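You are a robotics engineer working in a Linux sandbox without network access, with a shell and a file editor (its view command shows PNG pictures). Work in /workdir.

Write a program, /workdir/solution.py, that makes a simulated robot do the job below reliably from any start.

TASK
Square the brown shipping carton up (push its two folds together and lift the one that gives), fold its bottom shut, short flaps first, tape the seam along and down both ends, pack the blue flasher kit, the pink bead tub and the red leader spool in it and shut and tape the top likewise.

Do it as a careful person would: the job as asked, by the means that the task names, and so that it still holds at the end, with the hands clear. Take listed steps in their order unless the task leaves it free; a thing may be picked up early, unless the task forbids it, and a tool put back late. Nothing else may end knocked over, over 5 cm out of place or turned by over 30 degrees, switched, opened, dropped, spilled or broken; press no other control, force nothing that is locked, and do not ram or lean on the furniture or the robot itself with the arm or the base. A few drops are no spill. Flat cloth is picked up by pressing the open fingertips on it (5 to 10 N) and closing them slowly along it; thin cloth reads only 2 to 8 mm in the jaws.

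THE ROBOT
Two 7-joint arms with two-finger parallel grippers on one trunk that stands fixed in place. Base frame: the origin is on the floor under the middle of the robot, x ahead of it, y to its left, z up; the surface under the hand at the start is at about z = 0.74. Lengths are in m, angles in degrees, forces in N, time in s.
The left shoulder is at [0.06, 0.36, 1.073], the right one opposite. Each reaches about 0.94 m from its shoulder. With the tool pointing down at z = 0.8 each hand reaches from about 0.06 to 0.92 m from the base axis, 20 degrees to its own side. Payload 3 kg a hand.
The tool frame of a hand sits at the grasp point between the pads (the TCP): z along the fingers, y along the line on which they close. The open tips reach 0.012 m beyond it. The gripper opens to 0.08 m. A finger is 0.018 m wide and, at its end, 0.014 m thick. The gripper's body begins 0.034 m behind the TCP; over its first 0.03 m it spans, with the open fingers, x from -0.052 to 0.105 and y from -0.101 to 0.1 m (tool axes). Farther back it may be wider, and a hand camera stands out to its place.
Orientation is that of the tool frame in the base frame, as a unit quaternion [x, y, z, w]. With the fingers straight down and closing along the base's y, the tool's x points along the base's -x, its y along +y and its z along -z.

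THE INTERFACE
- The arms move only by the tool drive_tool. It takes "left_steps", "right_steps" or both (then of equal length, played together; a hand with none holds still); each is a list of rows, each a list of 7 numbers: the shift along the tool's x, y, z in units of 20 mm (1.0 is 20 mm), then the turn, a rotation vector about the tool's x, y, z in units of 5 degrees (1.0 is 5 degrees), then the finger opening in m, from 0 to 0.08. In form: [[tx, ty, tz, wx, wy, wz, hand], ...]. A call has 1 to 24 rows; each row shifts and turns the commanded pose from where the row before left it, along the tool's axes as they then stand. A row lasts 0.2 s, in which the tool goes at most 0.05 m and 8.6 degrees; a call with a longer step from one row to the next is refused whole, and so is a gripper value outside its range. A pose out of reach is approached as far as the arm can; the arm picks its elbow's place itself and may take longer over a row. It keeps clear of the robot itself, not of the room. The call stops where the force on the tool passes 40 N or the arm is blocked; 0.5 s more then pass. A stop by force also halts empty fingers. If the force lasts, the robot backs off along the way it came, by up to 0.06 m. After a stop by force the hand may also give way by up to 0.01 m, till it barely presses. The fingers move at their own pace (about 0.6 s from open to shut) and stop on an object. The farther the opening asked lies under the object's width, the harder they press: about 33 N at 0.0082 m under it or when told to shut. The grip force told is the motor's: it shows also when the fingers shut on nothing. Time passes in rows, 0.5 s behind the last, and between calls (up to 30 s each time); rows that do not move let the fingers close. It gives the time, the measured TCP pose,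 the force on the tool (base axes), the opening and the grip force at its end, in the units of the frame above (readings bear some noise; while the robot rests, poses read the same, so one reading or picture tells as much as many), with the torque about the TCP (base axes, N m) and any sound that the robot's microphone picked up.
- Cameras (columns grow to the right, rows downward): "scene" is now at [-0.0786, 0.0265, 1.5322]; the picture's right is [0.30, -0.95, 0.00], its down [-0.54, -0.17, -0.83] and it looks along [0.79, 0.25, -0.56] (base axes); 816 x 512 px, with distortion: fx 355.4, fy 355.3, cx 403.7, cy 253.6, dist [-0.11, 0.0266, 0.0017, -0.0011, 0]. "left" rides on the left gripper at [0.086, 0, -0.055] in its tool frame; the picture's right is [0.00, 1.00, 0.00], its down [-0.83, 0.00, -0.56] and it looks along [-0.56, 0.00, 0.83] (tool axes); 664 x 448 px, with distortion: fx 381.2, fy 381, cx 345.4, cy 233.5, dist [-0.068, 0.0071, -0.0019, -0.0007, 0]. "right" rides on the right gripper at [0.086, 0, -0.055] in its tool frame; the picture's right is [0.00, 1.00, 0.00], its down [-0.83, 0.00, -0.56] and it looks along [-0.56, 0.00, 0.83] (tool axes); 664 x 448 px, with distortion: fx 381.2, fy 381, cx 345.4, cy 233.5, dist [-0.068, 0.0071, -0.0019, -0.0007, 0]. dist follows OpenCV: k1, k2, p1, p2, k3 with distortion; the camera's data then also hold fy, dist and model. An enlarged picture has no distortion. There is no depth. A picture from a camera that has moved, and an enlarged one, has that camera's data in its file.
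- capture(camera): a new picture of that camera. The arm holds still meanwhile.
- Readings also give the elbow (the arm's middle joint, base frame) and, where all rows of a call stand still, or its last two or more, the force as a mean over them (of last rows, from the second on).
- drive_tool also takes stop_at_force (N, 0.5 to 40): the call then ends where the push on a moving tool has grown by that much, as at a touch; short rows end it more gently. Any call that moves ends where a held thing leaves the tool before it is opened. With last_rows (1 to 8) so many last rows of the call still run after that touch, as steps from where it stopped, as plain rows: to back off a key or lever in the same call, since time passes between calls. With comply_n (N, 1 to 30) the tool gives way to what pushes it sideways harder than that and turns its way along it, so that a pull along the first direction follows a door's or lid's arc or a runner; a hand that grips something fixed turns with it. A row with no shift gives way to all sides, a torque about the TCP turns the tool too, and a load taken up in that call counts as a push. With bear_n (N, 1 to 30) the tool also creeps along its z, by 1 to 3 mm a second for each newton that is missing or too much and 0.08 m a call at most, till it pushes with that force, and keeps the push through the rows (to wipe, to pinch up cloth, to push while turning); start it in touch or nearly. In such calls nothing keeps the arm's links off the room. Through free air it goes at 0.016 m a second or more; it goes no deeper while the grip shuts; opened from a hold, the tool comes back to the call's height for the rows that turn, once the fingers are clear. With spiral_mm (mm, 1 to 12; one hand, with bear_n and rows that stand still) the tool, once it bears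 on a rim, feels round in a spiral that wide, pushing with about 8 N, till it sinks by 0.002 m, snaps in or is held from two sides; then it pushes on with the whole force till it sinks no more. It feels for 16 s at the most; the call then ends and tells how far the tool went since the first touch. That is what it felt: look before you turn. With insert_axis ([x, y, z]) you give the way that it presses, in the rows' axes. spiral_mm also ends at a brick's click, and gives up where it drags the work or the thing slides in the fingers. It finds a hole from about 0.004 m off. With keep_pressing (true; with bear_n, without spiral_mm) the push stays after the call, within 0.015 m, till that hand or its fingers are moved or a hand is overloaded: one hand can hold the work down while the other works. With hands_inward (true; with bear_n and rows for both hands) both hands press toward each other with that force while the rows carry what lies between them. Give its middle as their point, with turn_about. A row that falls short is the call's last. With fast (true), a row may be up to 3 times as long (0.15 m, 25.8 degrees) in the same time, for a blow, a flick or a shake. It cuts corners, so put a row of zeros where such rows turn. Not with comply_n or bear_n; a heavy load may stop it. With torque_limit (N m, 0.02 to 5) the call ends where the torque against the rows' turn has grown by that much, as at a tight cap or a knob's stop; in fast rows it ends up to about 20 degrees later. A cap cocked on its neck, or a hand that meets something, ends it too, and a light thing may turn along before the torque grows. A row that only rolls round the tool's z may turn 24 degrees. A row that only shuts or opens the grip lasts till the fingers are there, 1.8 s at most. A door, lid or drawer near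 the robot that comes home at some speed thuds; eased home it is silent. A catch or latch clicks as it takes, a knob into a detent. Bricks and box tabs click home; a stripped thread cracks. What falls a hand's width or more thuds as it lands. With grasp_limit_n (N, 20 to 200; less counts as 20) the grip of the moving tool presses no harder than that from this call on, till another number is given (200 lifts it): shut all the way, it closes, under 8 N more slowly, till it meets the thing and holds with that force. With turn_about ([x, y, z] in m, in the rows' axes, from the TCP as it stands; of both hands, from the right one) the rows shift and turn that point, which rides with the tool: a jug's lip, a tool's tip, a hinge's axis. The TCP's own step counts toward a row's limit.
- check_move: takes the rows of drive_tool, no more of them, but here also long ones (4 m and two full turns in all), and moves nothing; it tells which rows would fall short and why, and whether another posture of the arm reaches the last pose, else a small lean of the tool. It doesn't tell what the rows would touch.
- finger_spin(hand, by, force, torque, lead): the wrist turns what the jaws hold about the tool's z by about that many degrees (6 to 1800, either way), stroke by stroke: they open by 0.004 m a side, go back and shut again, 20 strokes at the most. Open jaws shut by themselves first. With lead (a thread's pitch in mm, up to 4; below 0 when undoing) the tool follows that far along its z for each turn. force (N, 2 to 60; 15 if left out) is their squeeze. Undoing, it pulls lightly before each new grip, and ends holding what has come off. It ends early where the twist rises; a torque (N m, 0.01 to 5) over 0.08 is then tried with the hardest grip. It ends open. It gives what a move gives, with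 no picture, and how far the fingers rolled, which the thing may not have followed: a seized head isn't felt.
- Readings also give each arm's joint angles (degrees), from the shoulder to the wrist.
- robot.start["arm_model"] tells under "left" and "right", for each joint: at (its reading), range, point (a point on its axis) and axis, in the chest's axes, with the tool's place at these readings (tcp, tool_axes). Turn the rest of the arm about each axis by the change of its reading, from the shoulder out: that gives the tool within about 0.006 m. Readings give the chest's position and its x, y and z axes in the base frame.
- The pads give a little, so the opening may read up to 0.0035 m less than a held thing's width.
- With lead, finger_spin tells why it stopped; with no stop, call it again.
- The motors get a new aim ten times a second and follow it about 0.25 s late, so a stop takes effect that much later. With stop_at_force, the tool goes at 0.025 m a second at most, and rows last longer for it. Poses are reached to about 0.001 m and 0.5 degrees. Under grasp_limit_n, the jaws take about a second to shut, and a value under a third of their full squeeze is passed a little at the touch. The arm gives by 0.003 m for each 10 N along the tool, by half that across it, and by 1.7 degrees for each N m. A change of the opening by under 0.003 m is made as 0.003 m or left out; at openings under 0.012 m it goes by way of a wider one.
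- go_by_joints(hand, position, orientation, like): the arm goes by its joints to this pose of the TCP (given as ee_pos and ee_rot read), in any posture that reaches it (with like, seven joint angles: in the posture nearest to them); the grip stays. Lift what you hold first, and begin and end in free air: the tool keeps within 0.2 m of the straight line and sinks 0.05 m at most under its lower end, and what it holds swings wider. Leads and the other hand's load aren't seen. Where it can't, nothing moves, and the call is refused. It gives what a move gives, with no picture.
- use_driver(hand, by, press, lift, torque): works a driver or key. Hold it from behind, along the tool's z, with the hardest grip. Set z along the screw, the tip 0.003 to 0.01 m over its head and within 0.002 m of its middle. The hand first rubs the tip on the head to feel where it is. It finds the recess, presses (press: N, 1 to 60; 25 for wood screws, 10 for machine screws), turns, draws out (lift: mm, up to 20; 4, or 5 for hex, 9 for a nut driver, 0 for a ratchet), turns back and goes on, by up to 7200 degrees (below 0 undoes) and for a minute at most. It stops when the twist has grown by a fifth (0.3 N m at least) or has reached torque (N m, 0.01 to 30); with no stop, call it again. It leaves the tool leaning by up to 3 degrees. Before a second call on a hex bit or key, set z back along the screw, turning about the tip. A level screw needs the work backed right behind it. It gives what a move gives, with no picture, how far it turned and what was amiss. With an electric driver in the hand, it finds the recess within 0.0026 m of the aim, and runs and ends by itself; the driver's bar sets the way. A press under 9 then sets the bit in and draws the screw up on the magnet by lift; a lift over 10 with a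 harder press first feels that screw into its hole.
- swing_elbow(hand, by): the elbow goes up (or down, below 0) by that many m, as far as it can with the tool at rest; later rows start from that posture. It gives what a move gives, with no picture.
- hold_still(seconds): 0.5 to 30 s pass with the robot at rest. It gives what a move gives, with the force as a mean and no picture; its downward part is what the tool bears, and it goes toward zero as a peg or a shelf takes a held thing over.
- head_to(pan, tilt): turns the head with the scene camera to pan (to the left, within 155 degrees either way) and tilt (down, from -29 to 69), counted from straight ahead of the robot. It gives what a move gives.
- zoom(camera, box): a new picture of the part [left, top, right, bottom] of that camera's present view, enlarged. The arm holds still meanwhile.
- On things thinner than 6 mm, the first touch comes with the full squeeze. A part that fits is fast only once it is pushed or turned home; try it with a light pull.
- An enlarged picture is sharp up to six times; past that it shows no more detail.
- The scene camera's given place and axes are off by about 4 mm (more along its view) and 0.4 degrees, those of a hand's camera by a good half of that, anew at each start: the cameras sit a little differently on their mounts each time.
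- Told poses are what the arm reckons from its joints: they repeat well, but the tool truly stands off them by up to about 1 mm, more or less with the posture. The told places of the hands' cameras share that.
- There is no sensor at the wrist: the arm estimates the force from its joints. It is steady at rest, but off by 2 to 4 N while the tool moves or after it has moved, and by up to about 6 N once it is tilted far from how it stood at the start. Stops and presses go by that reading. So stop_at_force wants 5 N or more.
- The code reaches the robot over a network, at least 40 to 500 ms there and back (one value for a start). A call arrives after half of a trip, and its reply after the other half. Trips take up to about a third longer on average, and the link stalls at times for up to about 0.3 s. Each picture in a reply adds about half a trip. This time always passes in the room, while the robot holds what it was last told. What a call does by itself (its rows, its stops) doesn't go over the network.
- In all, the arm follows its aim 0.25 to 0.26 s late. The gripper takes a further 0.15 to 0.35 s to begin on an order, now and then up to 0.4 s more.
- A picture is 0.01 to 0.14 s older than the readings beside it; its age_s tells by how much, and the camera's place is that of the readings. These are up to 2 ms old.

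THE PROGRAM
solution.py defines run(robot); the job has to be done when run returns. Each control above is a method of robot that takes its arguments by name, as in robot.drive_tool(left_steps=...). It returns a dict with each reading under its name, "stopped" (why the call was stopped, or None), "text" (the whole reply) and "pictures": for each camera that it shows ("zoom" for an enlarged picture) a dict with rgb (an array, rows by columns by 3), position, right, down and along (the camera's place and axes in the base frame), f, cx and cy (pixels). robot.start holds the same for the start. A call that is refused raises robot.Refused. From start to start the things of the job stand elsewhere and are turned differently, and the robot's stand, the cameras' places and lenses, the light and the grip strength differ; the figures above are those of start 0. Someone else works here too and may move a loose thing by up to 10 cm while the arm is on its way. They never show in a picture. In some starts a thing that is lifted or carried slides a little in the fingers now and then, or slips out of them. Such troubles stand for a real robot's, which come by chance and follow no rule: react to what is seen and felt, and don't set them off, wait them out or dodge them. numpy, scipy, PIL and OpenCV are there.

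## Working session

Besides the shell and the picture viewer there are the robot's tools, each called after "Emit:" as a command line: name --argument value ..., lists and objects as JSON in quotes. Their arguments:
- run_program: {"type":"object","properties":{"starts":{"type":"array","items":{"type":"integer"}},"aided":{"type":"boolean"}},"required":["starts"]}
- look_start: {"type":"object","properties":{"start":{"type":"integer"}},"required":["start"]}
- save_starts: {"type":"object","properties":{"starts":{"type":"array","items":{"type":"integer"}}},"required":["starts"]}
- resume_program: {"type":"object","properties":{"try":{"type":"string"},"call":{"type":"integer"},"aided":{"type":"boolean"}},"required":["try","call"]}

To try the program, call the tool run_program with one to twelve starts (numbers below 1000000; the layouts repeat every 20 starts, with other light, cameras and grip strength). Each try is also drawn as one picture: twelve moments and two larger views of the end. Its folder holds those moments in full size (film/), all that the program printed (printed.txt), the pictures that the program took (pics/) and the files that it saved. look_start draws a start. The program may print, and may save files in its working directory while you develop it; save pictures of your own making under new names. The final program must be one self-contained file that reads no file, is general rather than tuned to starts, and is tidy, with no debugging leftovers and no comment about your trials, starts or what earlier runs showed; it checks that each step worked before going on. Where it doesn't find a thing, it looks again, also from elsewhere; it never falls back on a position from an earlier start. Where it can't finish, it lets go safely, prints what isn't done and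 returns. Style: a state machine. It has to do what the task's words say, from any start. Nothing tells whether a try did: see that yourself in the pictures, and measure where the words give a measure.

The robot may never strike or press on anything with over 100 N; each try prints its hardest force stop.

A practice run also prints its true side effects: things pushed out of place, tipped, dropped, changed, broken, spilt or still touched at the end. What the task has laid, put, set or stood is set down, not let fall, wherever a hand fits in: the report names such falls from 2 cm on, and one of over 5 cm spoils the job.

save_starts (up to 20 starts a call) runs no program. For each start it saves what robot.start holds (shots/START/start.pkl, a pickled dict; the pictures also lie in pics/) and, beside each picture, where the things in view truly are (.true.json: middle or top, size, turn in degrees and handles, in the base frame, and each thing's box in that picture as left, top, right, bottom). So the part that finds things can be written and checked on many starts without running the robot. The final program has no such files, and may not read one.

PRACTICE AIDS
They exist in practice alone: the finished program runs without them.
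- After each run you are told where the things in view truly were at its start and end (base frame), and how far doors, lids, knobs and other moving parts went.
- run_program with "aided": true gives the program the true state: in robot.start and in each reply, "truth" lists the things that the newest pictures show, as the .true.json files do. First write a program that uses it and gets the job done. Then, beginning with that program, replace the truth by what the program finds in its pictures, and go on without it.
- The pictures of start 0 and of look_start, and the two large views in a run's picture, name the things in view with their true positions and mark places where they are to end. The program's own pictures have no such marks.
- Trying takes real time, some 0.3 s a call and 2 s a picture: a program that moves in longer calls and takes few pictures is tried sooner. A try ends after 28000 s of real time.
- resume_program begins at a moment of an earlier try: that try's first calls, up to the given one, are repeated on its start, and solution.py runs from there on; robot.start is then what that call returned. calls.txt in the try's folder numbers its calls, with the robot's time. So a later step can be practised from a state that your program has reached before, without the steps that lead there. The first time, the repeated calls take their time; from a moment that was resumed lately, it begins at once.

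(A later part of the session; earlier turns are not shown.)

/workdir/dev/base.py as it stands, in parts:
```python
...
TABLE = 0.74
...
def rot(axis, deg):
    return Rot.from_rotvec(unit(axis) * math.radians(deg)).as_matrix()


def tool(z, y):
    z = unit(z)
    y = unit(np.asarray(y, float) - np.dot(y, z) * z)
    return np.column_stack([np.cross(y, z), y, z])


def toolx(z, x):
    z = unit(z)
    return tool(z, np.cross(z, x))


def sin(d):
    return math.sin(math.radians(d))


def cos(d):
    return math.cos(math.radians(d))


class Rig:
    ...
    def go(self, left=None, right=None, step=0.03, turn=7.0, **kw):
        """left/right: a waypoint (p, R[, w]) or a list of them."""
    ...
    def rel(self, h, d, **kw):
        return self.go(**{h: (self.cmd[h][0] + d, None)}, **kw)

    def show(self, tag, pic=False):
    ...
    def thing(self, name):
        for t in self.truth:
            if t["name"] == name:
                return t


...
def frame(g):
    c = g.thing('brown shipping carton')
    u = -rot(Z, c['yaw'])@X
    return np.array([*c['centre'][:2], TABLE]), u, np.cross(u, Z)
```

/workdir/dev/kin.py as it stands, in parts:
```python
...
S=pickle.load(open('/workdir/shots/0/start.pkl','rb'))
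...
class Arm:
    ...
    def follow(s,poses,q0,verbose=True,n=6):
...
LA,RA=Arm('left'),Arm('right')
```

Emit:
resume_program --try "014_start0" --call 22 --aided true

```text
start 0: the program ran to its end; ended at 72 s after 16 calls; force stops 4, the hardest at 63 N; side effects: order box back is still touched; picture: runs/015_start0/film.png
truly, at the start (base frame, m): brown shipping carton middle [0.587, -0.047, 0.742], turned -85.0 degrees; blue flasher kit middle [0.748, 0.19, 0.755], turned 27.0 degrees; brown shipping carton inside top [0.543, -0.051, 0.818], turned -85.0 degrees; pink bead tub middle [0.622, 0.13, 0.757], turned -90.0 degrees; red leader spool middle [0.499, 0.186, 0.756], turned -101.0 degrees; brown shipping carton back wall middle [0.6, -0.196, 0.751], turned to 178.0 degrees (shut 90.0, open 0.0); brown shipping carton back bottom flap middle [0.512, -0.204, 0.751], turned to 0.0 degrees (shut 90.0, open 0.0); brown shipping carton back top flap middle [0.689, -0.189, 0.751], turned to 0.0 degrees (shut 90.0, open 0.0); brown shipping carton front bottom flap middle [0.499, -0.055, 0.742], turned to 0.0 degrees (shut 90.0, open 0.0); brown shipping carton left wall middle [0.584, -0.012, 0.748], turned to 2.0 degrees (shut 90.0, open 0.0); brown shipping carton left bottom flap middle [0.5, -0.019, 0.748], turned to 0.0 degrees (shut 90.0, open 0.0); brown shipping carton front top flap middle [0.676, -0.039, 0.742], turned to 0.0 degrees (shut 90.0, open 0.0); brown shipping carton left top flap middle [0.669, -0.005, 0.748], turned to 0.0 degrees (shut 90.0, open 0.0); red tape gun middle [0.625, -0.404, 0.769], turned 8.0 degrees; carton leaflet middle [0.955, -0.16, 0.873], turned -99.0 degrees
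truly, at the end (base frame, m): brown shipping carton middle [0.602, -0.156, 0.742], turned -85.0 degrees; blue flasher kit middle [0.748, 0.19, 0.755], turned 27.0 degrees; brown shipping carton inside top [0.558, -0.16, 0.818], turned -85.0 degrees; pink bead tub middle [0.622, 0.13, 0.757], turned -90.0 degrees; red leader spool middle [0.499, 0.186, 0.756], turned -101.0 degrees; brown shipping carton right wall middle [0.607, -0.214, 0.798], turned to 135.0 degrees (shut 90.0, open 0.0); brown shipping carton left wall middle [0.588, 0.007, 0.795], turned to 135.0 degrees (shut 90.0, open 0.0); brown shipping carton back wall middle [0.593, -0.051, 0.851], turned to 45.0 degrees (shut 90.0, open 0.0); brown shipping carton right top flap middle [0.692, -0.207, 0.798], turned to -0.0 degrees (shut 90.0, open 0.0); brown shipping carton right bottom flap middle [0.523, -0.222, 0.798], turned to -0.0 degrees (shut 90.0, open 0.0); brown shipping carton left bottom flap middle [0.503, 0.0, 0.795], turned to 0.0 degrees (shut 90.0, open 0.0); brown shipping carton left top flap middle [0.672, 0.015, 0.795], turned to 0.0 degrees (shut 90.0, open 0.0); brown shipping carton back bottom flap middle [0.504, -0.059, 0.851], turned to 0.0 degrees (shut 90.0, open 0.0); brown shipping carton back top flap middle [0.681, -0.043, 0.851], turned to 0.0 degrees (shut 90.0, open 0.0); brown shipping carton front top flap middle [0.691, -0.149, 0.742], turned to 0.2 degrees (shut 90.0, open 0.0); brown shipping carton front bottom flap middle [0.514, -0.164, 0.742], turned to 0.0 degrees (shut 90.0, open 0.0)
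truly, parts that move: brown shipping carton back wall turns from 90 (shut) to 0 (open) degrees: 178 at the start, 45 to 178 on the way, 45 at the end; brown shipping carton back bottom flap turns from 90 (shut) to 0 (open) degrees: 0 at the start, 0 to 0 on the way, 0 at the end; brown shipping carton back top flap turns from 90 (shut) to 0 (open) degrees: 0 at the start, 0 to 0 on the way, 0 at the end; brown shipping carton front bottom flap turns from 90 (shut) to 0 (open) degrees: 0 at the start, 0 to 0 on the way, 0 at the end; brown shipping carton left wall turns from 90 (shut) to 0 (open) degrees: 2 at the start, 2 to 135 on the way, 135 at the end; brown shipping carton left bottom flap turns from 90 (shut) to 0 (open) degrees: 0 at the start, 0 to 0 on the way, 0 at the end; brown shipping carton front top flap turns from 90 (shut) to 0 (open) degrees: 0 at the start, 0 to 0.2 on the way, 0.2 at the end; brown shipping carton left top flap turns from 90 (shut) to 0 (open) degrees: 0 at the start, 0 to 0 on the way, 0 at the end
he readings are from after the stop); the commanded pose is now the measured one
[3] shifted: FL [ 1.6  2.1 -0.3] FR [-0.6 -2.7 -0.8] | C[0.595, -0.137, 0.743] y-85 t0 bbf=0 btf=0 bw=117 fbf=0 ftf=0 lbf=0 ltf=0 lw=63 rbf=-0 rtf=-0 rw=63
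  stopped: stopped in row 3 (left hand): the force on the tool passed its limit at 63 N (the readings are from after the stop); the commanded pose is now the measured one
[5] n82: FL [ 1.   3.3 -0.9] FR [-0.9 -1.2 -0.3] | C[0.597, -0.158, 0.743] y-85 t0 bbf=0 btf=0 bw=117 fbf=0 ftf=0 lbf=0 ltf=0 lw=63 rbf=-0 rtf=-0 rw=63
  off: right [ 0.0013 -0.003   0.0038] 0.5 [13.0, 17.1, -10.4, 124.1, 39.5, 46.9, -31.2]
[6] press: FL [ 1.3 12.1 -0.1] FR [ 1.4 -6.4  6.2] | C[0.599, -0.169, 0.742] y-85 t0 bbf=0 btf=0 bw=96 fbf=0 ftf=0 lbf=0 ltf=0 lw=84 rbf=-0 rtf=-0 rw=84
[7] left gone: FL [0.4 0.6 1.2] FR [ 0.6 -2.2  7.1] | C[0.598, -0.169, 0.742] y-85 t0 bbf=0 btf=0 bw=94 fbf=0 ftf=0 lbf=0 ltf=0 lw=86 rbf=-0 rtf=-0 rw=86
[8] n90: FL [0.2 0.6 0.9] FR [ 0.2 -0.7  3.4] | C[0.598, -0.169, 0.742] y-85 t0 bbf=0 btf=0 bw=86 fbf=0 ftf=0 lbf=0 ltf=0 lw=94 rbf=-0 rtf=-0 rw=94
[9] n105: FL [0.2 0.7 0.9] FR [ 0.4 -1.5  2.7] | C[0.598, -0.167, 0.742] y-85 t0 bbf=0 btf=0 bw=72 fbf=0 ftf=0 lbf=0 ltf=0 lw=108 rbf=-0 rtf=-0 rw=108
[10] n120: FL [0.2 0.7 0.9] FR [-1.8  0.1  3. ] | C[0.597, -0.165, 0.742] y-85 t0 bbf=0 btf=0 bw=58 fbf=0 ftf=0 lbf=0 ltf=0 lw=122 rbf=-0 rtf=-0 rw=122
[11] rel: FL [0.2 0.7 0.8] FR [-2.4 -2.5  6.7] | C[0.598, -0.164, 0.742] y-85 t0 bbf=0 btf=0 bw=94 fbf=0 ftf=0 lbf=0 ltf=0 lw=86 rbf=-0 rtf=-0 rw=86
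[13] n135: FL [0.9 0.5 1. ] FR [-0.3 -2.7  7.7] | C[0.599, -0.163, 0.742] y-85 t0 bbf=0 btf=0 bw=45 fbf=0 ftf=0 lbf=0 ltf=0 lw=135 rbf=-0 rtf=-0 rw=135
[14] rel: FL [0.2 1.4 2.7] FR [-1.4 -0.5 -0.5] | C[0.599, -0.162, 0.753] y-85 t6 bbf=0 btf=0 bw=56 fbf=0 lbf=0 ltf=0 lw=124 rbf=-0 rtf=-0 rw=124
  stopped: stopped in row 9 (right hand): the force on the tool passed its limit at 48 N (the readings are from after the stop); the commanded pose is now the measured one
[15] n150: FL [0.9 1.7 0.9] FR [-0.1 -1.6  4.3] | C[0.601, -0.157, 0.742] y-85 t0 bbf=0 btf=0 bw=45 fbf=0 ftf=0 lbf=0 ltf=0 lw=135 rbf=-0 rtf=-0 rw=135
  stopped: stopped in row 3 (right hand): the force on the tool passed its limit at 48 N (the readings are from after the stop); the commanded pose is now the measured one
[16] rel: FL [1.1 2.2 0.5] FR [ 0.1 -1.   4.2] | C[0.602, -0.156, 0.742] y-85 t0 bbf=0 btf=0 bw=45 fbf=0 ftf=0 lbf=0 ltf=0 lw=135 rbf=-0 rtf=-0 rw=135
```

```bash
cd /workdir; cat > dev/e2.py <<'EOF'
def nest(O,u,th,press,push=0,t=30,gap=0.04):
    zt=-Z*cos(t)+u*sin(t); R=tool(zt,u); m=R[:,1]
    K=O+(-0.112-0.15*cos(th))*u+(0.006+0.15*sin(th))*Z
    d=gap*sin(t)
    A=K-d*Z+u*d*min(math.tan(math.radians(t)),cos(th)/sin(th))
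    s=-u*cos(th)+Z*sin(th); n=u*sin(th)+Z*cos(th)
    return (A-0.012*zt+m*gap/2-press*s+push*n,R,gap)
def run(robot):
    g = Rig(robot)
    g.rel('left',0.12*Z+0.15*u); g.show('left gone',True)
    O,u,w=frame(g)
    for b in range(115,50,-5):
        g.go(right=nest(O,u,b,-0.004,0,25)); g.show(b)
    g.rel('right',0.1*Z); g.show('free',True)
EOF
cat dev/base.py dev/e2.py > solution.py; cat runs/015_start0/calls.txt | tail -17 | head -12
```

```text
22 41.1 s drive_tool
23 41.4 s capture
24 44.1 s drive_tool
25 44.5 s capture
26 46.1 s drive_tool
27 46.5 s capture
28 48.0 s drive_tool
29 50.1 s drive_tool
30 52.9 s drive_tool
31 55.5 s drive_tool
32 58.2 s drive_tool
33 61.1 s drive_tool
```

Emit:
resume_program --try "015_start0" --call 32 --aided true

```text
start 0: the program crashed; ended at 58 s after 0 calls; force stops 2, the hardest at 63 N; side effects: order box right is still touched; order box back is still touched; picture: runs/016_start0/film.png
truly, at the start (base frame, m): brown shipping carton middle [0.587, -0.047, 0.742], turned -85.0 degrees; blue flasher kit middle [0.748, 0.19, 0.755], turned 27.0 degrees; brown shipping carton inside top [0.543, -0.051, 0.818], turned -85.0 degrees; pink bead tub middle [0.622, 0.13, 0.757], turned -90.0 degrees; red leader spool middle [0.499, 0.186, 0.756], turned -101.0 degrees; brown shipping carton back wall middle [0.6, -0.196, 0.751], turned to 178.0 degrees (shut 90.0, open 0.0); brown shipping carton back bottom flap middle [0.512, -0.204, 0.751], turned to 0.0 degrees (shut 90.0, open 0.0); brown shipping carton back top flap middle [0.689, -0.189, 0.751], turned to 0.0 degrees (shut 90.0, open 0.0); brown shipping carton front bottom flap middle [0.499, -0.055, 0.742], turned to 0.0 degrees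 (shut 90.0, open 0.0); brown shipping carton left wall middle [0.584, -0.012, 0.748], turned to 2.0 degrees (shut 90.0, open 0.0); brown shipping carton left bottom flap middle [0.5, -0.019, 0.748], turned to 0.0 degrees (shut 90.0, open 0.0); brown shipping carton front top flap middle [0.676, -0.039, 0.742], turned to 0.0 degrees (shut 90.0, open 0.0); brown shipping carton left top flap middle [0.669, -0.005, 0.748], turned to 0.0 degrees (shut 90.0, open 0.0); red tape gun middle [0.625, -0.404, 0.769], turned 8.0 degrees; carton leaflet middle [0.955, -0.16, 0.873], turned -99.0 degrees
truly, at the end (base frame, m): brown shipping carton middle [0.597, -0.165, 0.742], turned -85.0 degrees; blue flasher kit middle [0.748, 0.19, 0.755], turned 27.0 degrees; pink bead tub middle [0.622, 0.13, 0.757], turned -90.0 degrees; red leader spool middle [0.499, 0.186, 0.756], turned -101.0 degrees; brown shipping carton right wall middle [0.604, -0.236, 0.808], turned to 122.1 degrees (shut 90.0, open 0.0); brown shipping carton left wall middle [0.584, -0.014, 0.806], turned to 122.1 degrees (shut 90.0, open 0.0); brown shipping carton back wall middle [0.59, -0.086, 0.872], turned to 57.9 degrees (shut 90.0, open 0.0); brown shipping carton right bottom flap middle [0.519, -0.244, 0.808], turned to -0.0 degrees (shut 90.0, open 0.0); brown shipping carton right top flap middle [0.689, -0.229, 0.808], turned to -0.0 degrees (shut 90.0, open 0.0); brown shipping carton left top flap middle [0.668, -0.007, 0.806], turned to 0.0 degrees (shut 90.0, open 0.0); brown shipping carton left bottom flap middle [0.499, -0.022, 0.806], turned to 0.0 degrees (shut 90.0, open 0.0); brown shipping carton back bottom flap middle [0.502, -0.094, 0.872], turned to 0.0 degrees (shut 90.0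, open 0.0); brown shipping carton back top flap middle [0.679, -0.077, 0.872], turned to 0.0 degrees (shut 90.0, open 0.0); brown shipping carton front bottom flap middle [0.509, -0.173, 0.742], turned to 0.0 degrees (shut 90.0, open 0.0); brown shipping carton front top flap middle [0.686, -0.157, 0.742], turned to 0.2 degrees (shut 90.0, open 0.0); red tape gun middle [0.625, -0.405, 0.769], turned 7.0 degrees
truly, parts that move: brown shipping carton back wall turns from 90 (shut) to 0 (open) degrees: 178 at the start, 57.9 to 178 on the way, 57.9 at the end; brown shipping carton back bottom flap turns from 90 (shut) to 0 (open) degrees: 0 at the start, 0 to 0 on the way, 0 at the end; brown shipping carton back top flap turns from 90 (shut) to 0 (open) degrees: 0 at the start, 0 to 0 on the way, 0 at the end; brown shipping carton front bottom flap turns from 90 (shut) to 0 (open) degrees: 0 at the start, 0 to 0 on the way, 0 at the end; brown shipping carton left wall turns from 90 (shut) to 0 (open) degrees: 2 at the start, 2 to 122.1 on the way, 122.1 at the end; brown shipping carton left bottom flap turns from 90 (shut) to 0 (open) degrees: 0 at the start, 0 to 0 on the way, 0 at the end; brown shipping carton front top flap turns from 90 (shut) to 0 (open) degrees: 0 at the start, 0 to 0.2 on the way, 0.2 at the end; brown shipping carton left top flap turns from 90 (shut) to 0 (open) degrees: 0 at the start, 0 to 0 on the way, 0 at the end
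Traceback (most recent call last):
  File "solution.py", line 162, in run
    g.rel('left',0.12*Z+0.15*u); g.show('left gone',True)
                             ^
UnboundLocalError: cannot access local variable 'u' where it is not associated with a value
```

```bash
cd /workdir; sed -i "s/g.rel('left',0.12\*Z+0.15\*u); g.show('left gone',True)/g.rel('left',0.12*Z+0.15*Y); g.show('left gone',True)/" dev/e2.py; cat dev/base.py dev/e2.py > solution.py
```

```text
(no output)
```

Emit:
resume_program --try "015_start0" --call 32 --aided true

```text
start 0: the program ran to its end; ended at 78 s after 17 calls; force stops 0; side effects: none; picture: runs/017_start0/film.png
truly, at the start (base frame, m): brown shipping carton middle [0.587, -0.047, 0.742], turned -85.0 degrees; blue flasher kit middle [0.748, 0.19, 0.755], turned 27.0 degrees; brown shipping carton inside top [0.543, -0.051, 0.818], turned -85.0 degrees; pink bead tub middle [0.622, 0.13, 0.757], turned -90.0 degrees; red leader spool middle [0.499, 0.186, 0.756], turned -101.0 degrees; brown shipping carton back wall middle [0.6, -0.196, 0.751], turned to 178.0 degrees (shut 90.0, open 0.0); brown shipping carton back bottom flap middle [0.512, -0.204, 0.751], turned to 0.0 degrees (shut 90.0, open 0.0); brown shipping carton back top flap middle [0.689, -0.189, 0.751], turned to 0.0 degrees (shut 90.0, open 0.0); brown shipping carton front bottom flap middle [0.499, -0.055, 0.742], turned to 0.0 degrees (shut 90.0, open 0.0); brown shipping carton left wall middle [0.584, -0.012, 0.748], turned to 2.0 degrees (shut 90.0, open 0.0); brown shipping carton left bottom flap middle [0.5, -0.019, 0.748], turned to 0.0 degrees (shut 90.0, open 0.0); brown shipping carton front top flap middle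 [0.676, -0.039, 0.742], turned to 0.0 degrees (shut 90.0, open 0.0); brown shipping carton left top flap middle [0.669, -0.005, 0.748], turned to 0.0 degrees (shut 90.0, open 0.0); red tape gun middle [0.625, -0.404, 0.769], turned 8.0 degrees; carton leaflet middle [0.955, -0.16, 0.873], turned -99.0 degrees
truly, at the end (base frame, m): brown shipping carton middle [0.597, -0.147, 0.742], turned -85.0 degrees; blue flasher kit middle [0.748, 0.19, 0.755], turned 27.0 degrees; pink bead tub middle [0.622, 0.13, 0.757], turned -90.0 degrees; red leader spool middle [0.499, 0.186, 0.756], turned -101.0 degrees; brown shipping carton back wall middle [0.604, -0.23, 0.87], turned to 123.7 degrees (shut 90.0, open 0.0); brown shipping carton right wall middle [0.61, -0.3, 0.805], turned to 56.3 degrees (shut 90.0, open 0.0); brown shipping carton back bottom flap middle [0.516, -0.238, 0.87], turned to 0.0 degrees (shut 90.0, open 0.0); brown shipping carton back top flap middle [0.693, -0.222, 0.87], turned to 0.0 degrees (shut 90.0, open 0.0); brown shipping carton right bottom flap middle [0.526, -0.307, 0.805], turned to -0.0 degrees (shut 90.0, open 0.0); brown shipping carton right top flap middle [0.695, -0.292, 0.805], turned to -0.0 degrees (shut 90.0, open 0.0); red tape gun middle [0.625, -0.405, 0.769], turned 7.0 degrees; brown shipping carton left wall middle [0.591, -0.078, 0.807], turned to 56.3 degrees (shut 90.0, open 0.0); brown shipping carton front bottom flap middle [0.508, -0.155, 0.742], turned to 0.0 degrees (shut 90.0, open 0.0); brown shipping carton left bottom flap middle [0.506, -0.085, 0.807], turned to 0.0 degrees (shut 90.0, open 0.0); brown shipping carton left top flap middle [0.675, -0.07, 0.807], turned to 0.0 degrees (shut 90.0, open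 0.0); carton leaflet middle [0.955, -0.16, 0.873], turned -99.0 degrees
truly, parts that move: brown shipping carton back wall turns from 90 (shut) to 0 (open) degrees: 178 at the start, 57.9 to 178 on the way, 123.7 at the end; brown shipping carton back bottom flap turns from 90 (shut) to 0 (open) degrees: 0 at the start, 0 to 0 on the way, 0 at the end; brown shipping carton back top flap turns from 90 (shut) to 0 (open) degrees: 0 at the start, 0 to 0 on the way, 0 at the end; brown shipping carton front bottom flap turns from 90 (shut) to 0 (open) degrees: 0 at the start, 0 to 0 on the way, 0 at the end; brown shipping carton left wall turns from 90 (shut) to 0 (open) degrees: 2 at the start, 2 to 122.1 on the way, 56.3 at the end; brown shipping carton left bottom flap turns from 90 (shut) to 0 (open) degrees: 0 at the start, 0 to 0 on the way, 0 at the end; brown shipping carton front top flap turns from 90 (shut) to 0 (open) degrees: 0 at the start, 0 to 0 on the way, 0 at the end; brown shipping carton left top flap turns from 90 (shut) to 0 (open) degrees: 0 at the start, 0 to 0 on the way, 0 at the end
[2] left gone: FL [ 1.7  0.5 -1.3] FR [-1.1  0.9  1.5] | C[0.598, -0.165, 0.742] y-85 t0 bbf=0 btf=0 bw=58 fbf=0 lbf=0 ltf=0 lw=122 rbf=-0 rtf=-0 rw=122
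[3] 115: FL [ 1.3  1.  -0.9] FR [ 0.3  1.8 -1. ] | C[0.598, -0.159, 0.742] y-85 t0 bbf=0 btf=0 bw=67 fbf=0 lbf=0 ltf=0 lw=113 rbf=-0 rtf=-0 rw=113
[4] 110: FL [ 1.4  1.  -0.9] FR [-1.6 -1.1  0.1] | C[0.598, -0.158, 0.742] y-85 t0 bbf=0 btf=0 bw=72 fbf=0 lbf=0 ltf=0 lw=108 rbf=-0 rtf=-0 rw=108
[5] 105: FL [ 1.2  1.  -0.7] FR [-0.4  1.   0.1] | C[0.598, -0.155, 0.742] y-85 t0 bbf=0 btf=0 bw=78 fbf=0 lbf=0 ltf=0 lw=102 rbf=-0 rtf=-0 rw=102
[6] 100: FL [ 1.   0.8 -0.5] FR [-0.1 -0.6 -0.7] | C[0.597, -0.151, 0.742] y-85 t0 bbf=0 btf=0 bw=85 fbf=0 lbf=0 ltf=0 lw=95 rbf=-0 rtf=-0 rw=95
[7] 95: FL [ 1.1  0.9 -0.4] FR [-0.7 -0.1  0.2] | C[0.597, -0.151, 0.742] y-85 t0 bbf=0 btf=0 bw=90 fbf=0 lbf=0 ltf=0 lw=90 rbf=-0 rtf=-0 rw=90
[8] 90: FL [ 1.1  0.9 -0.4] FR [-0.6 -0.7 -1.5] | C[0.597, -0.15, 0.742] y-85 t0 bbf=0 btf=0 bw=96 fbf=0 lbf=0 ltf=0 lw=84 rbf=-0 rtf=-0 rw=84
[9] 85: FL [ 1.1  0.9 -0.4] FR [-0.3 -0.3 -1.2] | C[0.597, -0.149, 0.742] y-85 t0 bbf=0 btf=0 bw=101 fbf=0 lbf=0 ltf=0 lw=79 rbf=-0 rtf=-0 rw=79
[10] 80: FL [ 1.1  1.  -0.3] FR [ 0.  -0.5 -1.1] | C[0.597, -0.149, 0.742] y-85 t0 bbf=0 btf=0 bw=106 fbf=0 lbf=0 ltf=0 lw=74 rbf=-0 rtf=-0 rw=74
[11] 75: FL [ 1.3  1.1 -0.2] FR [ 0.6  0.8 -0.7] | C[0.597, -0.149, 0.742] y-85 t0 bbf=0 btf=0 bw=110 fbf=0 lbf=0 ltf=0 lw=70 rbf=-0 rtf=-0 rw=70
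[12] 70: FL [ 1.4  1.  -0.5] FR [-0.7 -0.1  0.6] | C[0.597, -0.149, 0.742] y-85 t0 bbf=0 btf=0 bw=110 fbf=0 lbf=0 ltf=0 lw=70 rbf=-0 rtf=-0 rw=70
[13] 65: FL [ 1.7  1.1 -0.6] FR [ 0.6 -0.9  0.9] | C[0.597, -0.149, 0.742] y-85 t0 bbf=0 btf=0 bw=113 fbf=0 lbf=0 ltf=0 lw=67 rbf=-0 rtf=-0 rw=67
[14] 60: FL [ 1.7  1.5 -1. ] FR [-2.7 -1.4  2.7] | C[0.597, -0.148, 0.742] y-85 t0 bbf=0 btf=0 bw=118 fbf=0 lbf=0 ltf=0 lw=62 rbf=-0 rtf=-0 rw=62
[15] 55: FL [ 1.3  1.4 -0.7] FR [ 0.  -1.4  1.7] | C[0.597, -0.147, 0.742] y-85 t0 bbf=0 btf=0 bw=124 fbf=0 lbf=0 ltf=0 lw=56 rbf=-0 rtf=-0 rw=56
[17] free: FL [ 1.4  2.3 -0.6] FR [-2.  -0.6 -1.6] | C[0.597, -0.147, 0.742] y-85 t0 bbf=0 btf=0 bw=124 fbf=0 lbf=0 ltf=0 lw=56 rbf=-0 rtf=-0 rw=56
```

```bash
cd /workdir; cat > dev/k2.py <<'EOF'
from kin import *
qL=S['left_joint angles']; qR=S['right_joint angles']
tip=np.array([-0.009,0,0.012])
def sq(C,u,side,a,t):
    w=np.cross(u,Z)
    d=-Z*cos(a)+w*sin(a)
    n=u*side
    R=toolx(-n*sin(t)+d*cos(t), n)
    return C+n*0.1135-R@tip,R
for cx in (0.42,0.55):
  for t in (42,60):
    print('cx',cx,'t',t)
    for arm,q,side in ((LA,qL,1),(RA,qR,-1)):
        C=np.array([cx,-0.05,0.84])
        P=[sq(C+0.1*Z,Y,side,0,t)]+[sq(C+Z*0.06*(a<30),Y,side,a,t) for a in (30,0,-30,-60,-80)]
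        arm.follow(P,q)
        print()
EOF
cd dev; python k2.py | cut -c1-110
```

```text
cx 0.42 t 42
[0.42  0.078 0.943] [  27   -6    5  151   77   36 -123] err 0.0000 0.0 margin 23 elbow [0.1  0.33 1.4 ] wrist
[0.419 0.078 0.843] [  57   11  -21  150  141   34 -200] err 0.0000 0.0 margin 9 elbow [0.16 0.26 1.37] wrist 
[0.42  0.078 0.903] [  63    1  -30  149   84   35 -132] err 0.0000 0.0 margin 21 elbow [0.13 0.31 1.39] wrist
[0.421 0.078 0.903] [  53   10  -30  139   65   64 -104] err 0.0000 0.0 margin 26 elbow [0.17 0.28 1.37] wrist
[0.423 0.078 0.901] [ 43  25 -27 126  63  93 -87] err 0.0000 0.0 margin 37 elbow [0.23 0.25 1.33] wrist [0.51 
[0.423 0.078 0.901] [ 35  34 -22 118  64 108 -76] err 0.0000 0.0 margin 50 elbow [0.27 0.25 1.29] wrist [0.55 

[ 0.42  -0.178  0.943] [  32  -13  -16  157   64   41 -126] err 0.0000 0.0 margin 17 elbow [ 0.08 -0.38  1.4 ]
[ 0.419 -0.178  0.843] [  41    5  -21  158  126   39 -201] err 0.0000 0.0 margin 8 elbow [ 0.16 -0.31  1.38] 
[ 0.42  -0.178  0.903] [  41   -6  -24  156   72   40 -135] err 0.0000 0.0 margin 16 elbow [ 0.12 -0.36  1.39]
[ 0.421 -0.178  0.903] [  36    6  -27  144   55   67 -108] err 0.0000 0.0 margin 19 elbow [ 0.17 -0.33  1.38]
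[ 0.423 -0.178  0.901] [ 31  22 -26 129  52  95 -92] err 0.0000 0.0 margin 33 elbow [ 0.24 -0.3   1.34] wrist 
[ 0.423 -0.178  0.901] [ 25  33 -23 120  53 111 -82] err 0.0000 0.0 margin 47 elbow [ 0.29 -0.29  1.3 ] wrist 

cx 0.42 t 60
[0.42  0.078 0.938] [  25   -2   -1  151   94   52 -144] err 0.0000 0.0 margin 23 elbow [0.12 0.33 1.39] wrist
[0.421 0.078 0.838] [  40   15  -14  152  126   58 -199] err 0.0000 0.0 margin 10 elbow [0.19 0.27 1.36] wrist
[0.42  0.078 0.898] [  47    5  -24  150   98   55 -151] err 0.0000 0.0 margin 18 elbow [0.16 0.31 1.38] wrist
[0.419 0.078 0.898] [  41   12  -22  143   83   70 -118] err 0.0000 0.0 margin 25 elbow [0.19 0.29 1.37] wrist
[0.418 0.078 0.899] [ 34  21 -20 135  77  88 -93] err 0.0000 0.0 margin 32 elbow [0.23 0.28 1.34] wrist [0.47 
[0.418 0.078 0.9  ] [ 28  27 -16 131  76  98 -78] err 0.0000 0.0 margin 40 elbow [0.26 0.28 1.32] wrist [0.49 

[ 0.42  -0.178  0.938] [  32   -7  -25  156   78   58 -145] err 0.0000 0.0 margin 18 elbow [ 0.11 -0.37  1.4 ]
[ 0.421 -0.178  0.838] [  38   14  -29  157  111   66 -199] err 0.0000 0.0 margin 10 elbow [ 0.2  -0.3   1.36]
[ 0.42  -0.178  0.898] [  41    2  -34  155   84   61 -152] err 0.0000 0.0 margin 17 elbow [ 0.15 -0.34  1.39]
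[ 0.419 -0.178  0.898] [  37   10  -33  146   71   77 -122] err 0.0000 0.0 margin 21 elbow [ 0.19 -0.32  1.37]
[ 0.418 -0.178  0.899] [ 32  22 -31 137  67  96 -99] err 0.0000 0.0 margin 29 elbow [ 0.24 -0.3   1.34] wrist 
[ 0.418 -0.178  0.9  ] [ 27  29 -28 131  66 107 -84] err 0.0000 0.0 margin 38 elbow [ 0.27 -0.3   1.32] wrist 

cx 0.55 t 42
[0.55  0.078 0.943] [   8   11   16  130   63   40 -118] err 0.0000 0.0 margin 38 elbow [0.19 0.32 1.37] wrist
[0.549 0.078 0.843] [  30   22   -2  130  122   30 -189] err 0.0000 0.0 margin 20 elbow [0.23 0.27 1.34] wrist
[0.55  0.078 0.903] [  32   16   -9  129   73   43 -126] err 0.0000 0.0 margin 33 elbow [0.21 0.28 1.35] wrist
[0.551 0.078 0.903] [ 26  25 -10 115  58  70 -98] err 0.0000 0.0 margin 47 elbow [0.25 0.28 1.32] wrist [0.56 
[0.553 0.078 0.901] [ 18  39  -7  98  56  96 -77] err 0.0000 0.0 margin 60 elbow [0.31 0.29 1.27] wrist [0.63 
[0.553 0.078 0.901] [ 12  48  -2  88  57 109 -62] err 0.0000 0.0 margin 51 elbow [0.34 0.3  1.22] wrist [0.66 

[ 0.55  -0.178  0.943] [  14    7   -3  134   61   49 -125] err 0.0000 0.0 margin 36 elbow [ 0.18 -0.34  1.38]
[ 0.549 -0.178  0.843] [  19   18   -4  138  112   37 -190] err 0.0000 0.0 margin 19 elbow [ 0.23 -0.31  1.35]
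[ 0.55  -0.178  0.903] [  18   12   -7  133   66   48 -131] err 0.0000 0.0 margin 30 elbow [ 0.2  -0.32  1.36]
[ 0.551 -0.178  0.903] [  14   22   -8  118   50   74 -103] err 0.0000 0.0 margin 43 elbow [ 0.25 -0.32  1.33]
[ 0.553 -0.178  0.901] [  9  37  -7 101  48 100 -82] err 0.0000 0.0 margin 59 elbow [ 0.31 -0.33  1.28] wrist 
[ 0.553 -0.178  0.901] [  4  47  -3  91  50 114 -67] err 0.0000 0.0 margin 52 elbow [ 0.35 -0.35  1.23] wrist 

cx 0.55 t 60
[0.55  0.078 0.938] [   6   15   12  130   82   54 -137] err 0.0000 0.0 margin 37 elbow [0.21 0.33 1.36] wrist
[0.551 0.078 0.838] [  12   26    7  131  112   50 -191] err 0.0000 0.0 margin 18 elbow [0.27 0.3  1.32] wrist
[0.55  0.078 0.898] [  12   20    5  128   86   54 -142] err 0.0000 0.0 margin 27 elbow [0.24 0.31 1.34] wrist
[0.549 0.078 0.898] [   6   26    8  120   71   68 -109] err 0.0000 0.0 margin 47 elbow [0.27 0.33 1.32] wrist
[0.548 0.078 0.899] [  2  35   9 111  65  83 -82] err 0.0000 0.0 margin 55 elbow [0.31 0.34 1.29] wrist [0.58 
[0.548 0.078 0.9  ] [ -1  41  12 106  65  92 -65] err 0.0000 0.0 margin 58 elbow [0.33 0.35 1.26] wrist [0.6  

[ 0.55  -0.178  0.938] [  12   12   -8  133   76   65 -140] err 0.0000 0.0 margin 35 elbow [ 0.2  -0.34  1.37]
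[ 0.551 -0.178  0.838] [  10   24   -4  135  102   59 -190] err 0.0000 0.0 margin 19 elbow [ 0.26 -0.33  1.33]
[ 0.55  -0.178  0.898] [   7   17   -2  132   78   63 -145] err 0.0000 0.0 margin 27 elbow [ 0.23 -0.34  1.35]
[ 0.549 -0.178  0.898] [   2   24    0  122   64   76 -113] err 0.0000 0.0 margin 44 elbow [ 0.26 -0.35  1.33]
[ 0.548 -0.178  0.899] [ -1  33   1 112  60  92 -86] err 0.0000 0.0 margin 53 elbow [ 0.3  -0.36  1.29] wrist 
[ 0.548 -0.178  0.9  ] [ -4  39   3 106  60 101 -68] err 0.0000 0.0 margin 60 elbow [ 0.32 -0.37  1.26] wrist 
```

```bash
cd /workdir; cat > dev/k3.py <<'EOF'
from kin import *
qR=S['right_joint angles']
RO=np.array([-0.1815,-0.033,0.0])
def gun(P,T,lean):
    xg=-Z*cos(lean)-T*sin(lean); yg=-T*cos(lean)+Z*sin(lean)
    R=np.column_stack([-xg,yg,np.cross(-xg,yg)])
    return P-R@RO,R
for C,H in ((np.array([0.48,-0.05,0.74]),0.18),(np.array([0.48,-0.05,0.74]),0.108)):
  for az in (180,210,240,270):
    T=rot(Z,az)@X
    print('H',H,'az',az)
    P=[(np.array([0.52,-0.35,1.05]),tool(-Z,Y)),gun(C-0.13*T+(H+0.05)*Z,T,0),gun(C-0.122*T+(H-0.05)*Z,T,-30),gun(C+H*Z,T,10),gun(C+0.122*T+(H-0.05)*Z,T,60)]
    RA.follow(P,qR)
EOF
cd dev; python k3.py | cut -c1-150
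```

```text
H 0.18 az 180
[ 0.52 -0.35  1.05] [  7 -14  -5 137  -2  57   2] err 0.0000 0.0 margin 37 elbow [ 0.07 -0.37  1.4 ] wrist [ 0.43 -0.35  1.26]
[ 0.643 -0.05   1.152] [ 10  15   1 110  96  81  54] err 0.0000 0.0 margin 50 elbow [ 0.22 -0.33  1.36] wrist [ 0.57 -0.26  1.2 ]
[ 0.721 -0.05   1.011] [-2 40 15 92 89 76 77] err 0.0000 0.0 margin 42 elbow [ 0.33 -0.35  1.26] wrist [ 0.66 -0.26  1.07]
[ 0.481 -0.05   1.104] [-13  -6  29 142 103  82  32] err 0.0000 0.0 margin 32 elbow [ 0.11 -0.33  1.39] wrist [ 0.42 -0.26  1.17]
[ 0.217 -0.05   0.989] [ 37 -29   2 174 127  75 -39] err 0.0961 9.9 margin 0 elbow [-0.01 -0.41  1.39] wrist [ 0.22 -0.23  1.12]
H 0.18 az 210
[ 0.52 -0.35  1.05] [  7 -14  -5 137  -2  57   2] err 0.0000 0.0 margin 37 elbow [ 0.07 -0.37  1.4 ] wrist [ 0.43 -0.35  1.26]
[0.621 0.032 1.152] [ 12  33   5  84  81 100  63] err 0.0000 0.0 margin 52 elbow [ 0.29 -0.3   1.29] wrist [ 0.66 -0.19  1.19]
[0.689 0.071 1.011] [15 62  6 55 80 99 93] err 0.0000 0.0 margin 26 elbow [ 0.36 -0.27  1.15] wrist [ 0.72 -0.15  1.05]
[ 0.481 -0.05   1.104] [  6  11   6 122  77 102  36] err 0.0000 0.0 margin 39 elbow [ 0.2  -0.34  1.37] wrist [ 0.53 -0.26  1.17]
[ 0.253 -0.181  0.989] [ -3  -6   0 164  59 102 -41] err 0.0000 0.0 margin 10 elbow [ 0.11 -0.36  1.4 ] wrist [ 0.33 -0.38  1.07]
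H 0.18 az 240
[ 0.52 -0.35  1.05] [  7 -14  -5 137  -2  57   2] err 0.0000 0.0 margin 37 elbow [ 0.07 -0.37  1.4 ] wrist [ 0.43 -0.35  1.26]
[0.562 0.091 1.152] [ 18  54  11  51  72 122  73] err 0.0000 0.0 margin 45 elbow [ 0.34 -0.25  1.19] wrist [ 0.7  -0.09  1.18]
[0.601 0.159 1.011] [ 14  82  44  31  37 111 106] err 0.0391 3.1 margin 13 elbow [ 0.36 -0.22  1.06] wrist [ 0.71 -0.05  1.03]
[ 0.48  -0.049  1.104] [  0  30  18  96  56 121  39] err 0.0000 0.0 margin 30 elbow [ 0.28 -0.33  1.31] wrist [ 0.63 -0.21  1.16]
[ 0.349 -0.277  0.989] [-20  19  15 129  28 118 -41] err 0.0000 0.0 margin 45 elbow [ 0.23 -0.4   1.35] wrist [ 0.51 -0.41  1.07]
H 0.18 az 270
[ 0.52 -0.35  1.05] [  7 -14  -5 137  -2  57   2] err 0.0000 0.0 margin 37 elbow [ 0.07 -0.37  1.4 ] wrist [ 0.43 -0.35  1.26]
[0.48  0.113 1.152] [ 25  81  48  12  45 143  94] err 0.0267 2.8 margin 6 elbow [ 0.32 -0.17  1.07] wrist [ 0.67 -0.    1.13]
[0.48  0.191 1.011] [ 20  90  74  30   7 128 111] err 0.0582 2.4 margin 8 elbow [ 0.33 -0.18  1.05] wrist [0.64 0.06 1.02]
[ 0.48  -0.049  1.104] [  6  49  25  67  39 143  43] err 0.0000 0.0 margin 27 elbow [ 0.34 -0.29  1.22] wrist [ 0.69 -0.12  1.16]
[ 0.48  -0.313  0.989] [-26  50  37  86   0 141 -32] err 0.0000 0.0 margin 37 elbow [ 0.34 -0.44  1.23] wrist [ 0.69 -0.35  1.07]
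H 0.108 az 180
[ 0.52 -0.35  1.05] [  7 -14  -5 137  -2  57   2] err 0.0000 0.0 margin 37 elbow [ 0.07 -0.37  1.4 ] wrist [ 0.43 -0.35  1.26]
[ 0.643 -0.05   1.08 ] [  8  21   3 112  97  81  47] err 0.0000 0.0 margin 49 elbow [ 0.25 -0.33  1.34] wrist [ 0.58 -0.26  1.14]
[ 0.721 -0.05   0.939] [-3 49 17 90 87 75 72] err 0.0000 0.0 margin 47 elbow [ 0.35 -0.35  1.22] wrist [ 0.66 -0.26  1.  ]
[ 0.481 -0.05   1.032] [-20   6  36 142 101  79  22] err 0.0000 0.0 margin 32 elbow [ 0.17 -0.35  1.38] wrist [ 0.43 -0.26  1.11]
[ 0.217 -0.05   0.917] [-11   2  44 174 123  88 -59] err 0.0224 2.5 margin 0 elbow [ 0.14 -0.32  1.39] wrist [ 0.23 -0.25  1.01]
H 0.108 az 210
[ 0.52 -0.35  1.05] [  7 -14  -5 137  -2  57   2] err 0.0000 0.0 margin 37 elbow [ 0.07 -0.37  1.4 ] wrist [ 0.43 -0.35  1.26]
[0.621 0.032 1.08 ] [12 38  6 85 79 99 56] err 0.0000 0.0 margin 51 elbow [ 0.31 -0.3   1.27] wrist [ 0.66 -0.18  1.13]
[0.689 0.071 0.939] [15 71  6 49 79 99 90] err 0.0000 0.0 margin 28 elbow [ 0.37 -0.27  1.1 ] wrist [ 0.73 -0.15  0.98]
[ 0.481 -0.05   1.032] [  6  19   6 122  75 100  29] err 0.0000 0.0 margin 41 elbow [ 0.24 -0.33  1.35] wrist [ 0.54 -0.26  1.1 ]
[ 0.253 -0.181  0.917] [ -1  10   0 160  59  95 -52] err 0.0000 0.0 margin 14 elbow [ 0.2  -0.36  1.37] wrist [ 0.34 -0.37  1.  ]
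H 0.108 az 240
[ 0.52 -0.35  1.05] [  7 -14  -5 137  -2  57   2] err 0.0000 0.0 margin 37 elbow [ 0.07 -0.37  1.4 ] wrist [ 0.43 -0.35  1.26]
[0.562 0.091 1.08 ] [ 18  58  11  54  68 120  66] err 0.0000 0.0 margin 41 elbow [ 0.35 -0.25  1.17] wrist [ 0.7  -0.08  1.12]
[0.601 0.159 0.939] [ 13  83  42  37  35 108  99] err 0.0499 3.4 margin 16 elbow [ 0.36 -0.24  1.05] wrist [ 0.7  -0.05  0.97]
[ 0.48  -0.049  1.032] [  2  36  16  97  52 117  33] err 0.0000 0.0 margin 31 elbow [ 0.31 -0.33  1.28] wrist [ 0.63 -0.21  1.1 ]
[ 0.349 -0.277  0.917] [-17  28  13 127  25 110 -44] err 0.0000 0.0 margin 47 elbow [ 0.28 -0.41  1.31] wrist [ 0.52 -0.4   1.  ]
H 0.108 az 270
[ 0.52 -0.35  1.05] [  7 -14  -5 137  -2  57   2] err 0.0000 0.0 margin 37 elbow [ 0.07 -0.37  1.4 ] wrist [ 0.43 -0.35  1.26]
[0.48  0.113 1.08 ] [ 25  81  34  17  48 143  81] err 0.0209 1.6 margin 11 elbow [ 0.33 -0.18  1.05] wrist [0.68 0.   1.09]
[0.48  0.191 0.939] [ 27  94  61  18  12 134 103] err 0.0706 3.2 margin 5 elbow [ 0.31 -0.15  1.01] wrist [0.64 0.05 0.96]
[ 0.48  -0.049  1.032] [ 27  99  33   6  73 165  96] err 0.0649 24.4 margin 0 elbow [ 0.31 -0.18  0.96] wrist [ 0.67 -0.02  0.93]
[ 0.48  -0.313  0.917] [164  40  39   6  23 144 119] err 1.0545 103.9 margin 0 elbow [-0.2  -0.34  1.27] wrist [-0.41 -0.25  1.6 ]
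```

```bash
cd /workdir; cat >> dev/base.py <<'EOF'


TIP = np.array([-0.009, 0, 0.012])


def nest(O,u,th,press,push=0,t=30,gap=0.04):
    zt=-Z*cos(t)+u*sin(t); R=tool(zt,u); m=R[:,1]
    K=O+(-0.112-0.15*cos(th))*u+(0.006+0.15*sin(th))*Z
    d=gap*sin(t)
    A=K-d*Z+u*d*min(math.tan(math.radians(t)),cos(th)/sin(th))
    s=-u*cos(th)+Z*sin(th); n=u*sin(th)+Z*cos(th)
    return (A-0.012*zt+m*gap/2-press*s+push*n,R,gap)


def clamp(C, u, side, a, half, t=45, gap=0.05):
    w = np.cross(u, Z)
    d = -Z*cos(a)+w*sin(a)
    n = u*side
    R = toolx(-n*sin(t)+d*cos(t), n)
    return C+n*half-R@TIP, R, gap


def brief(g):
    for t in g.truth:
        if t['name'].endswith('wall') or t['name'].endswith('carton'):
            print('   ', t['name'][22:], t['centre'], t.get('yaw'), t.get('tilt'), t.get('axis'), t.get('pivot'))
EOF
cat > dev/e2.py <<'EOF'
def run(robot):
    g = Rig(robot)
    g.rel('left',0.12*Z+0.15*Y); g.show('left gone',True)
    O,u,w=frame(g)
    g.go(right=[nest(O,u,b,0.001,0,25) for b in (126,130,133,135)]); g.show('135')
    g.go(right=[nest(O,u,b,-0.003,0,25) for b in np.linspace(135,88,12)]); g.show('88')
    g.rel('right',0.01*Z-0.02*u);g.rel('right',0.08*Z-0.02*u); g.show('free',True)
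    O,u,w=frame(g)
    th=g.thing('brown shipping carton left wall')['now']
    h=0.085
    C=O+h*Z-u*h*cos(th)/sin(th)
    both=lambda C,u,a,half: dict(left=clamp(C,u,1,a,half),right=clamp(C,u,-1,a,half))
    g.go(**both(C+0.1*Z,u,15,0.135))
    g.go(**both(C,u,15,0.13))
    for half in (0.116,0.113,0.111,0.110):
        g.go(**both(C,u,15,half),step=0.003); g.show(half)
    g.go(**both(C+0.1*Z,u,15,half),step=0.01); g.show('lifted',True)
    C1=np.array([0.5,-0.08,C[2]+0.1])
    ks=np.linspace(0,1,22)[1:]
    yaw=-45-math.degrees(math.atan2(-u[0],u[1]))
    P=[both(C+0.1*Z+(C1-C-0.1*Z)*k,rot(Z,yaw*k)@u,15-90*k,half) for k in ks]
    g.go(left=[p['left'] for p in P],right=[p['right'] for p in P]); g.show('turned',True); brief(g)
    u=rot(Z,yaw)@u
    C1[2]=TABLE+0.128
    g.go(**both(C1,u,-75,half),step=0.01); g.show('down')
    g.go(**both(C1,u,-75,0.135),step=0.005); g.show('rel',True); brief(g)
    g.go(**both(C1+0.15*Z,u,-30,0.2)); g.show('away',True)
EOF
cat dev/base.py dev/e2.py > solution.py
```

```text
(no output)
```

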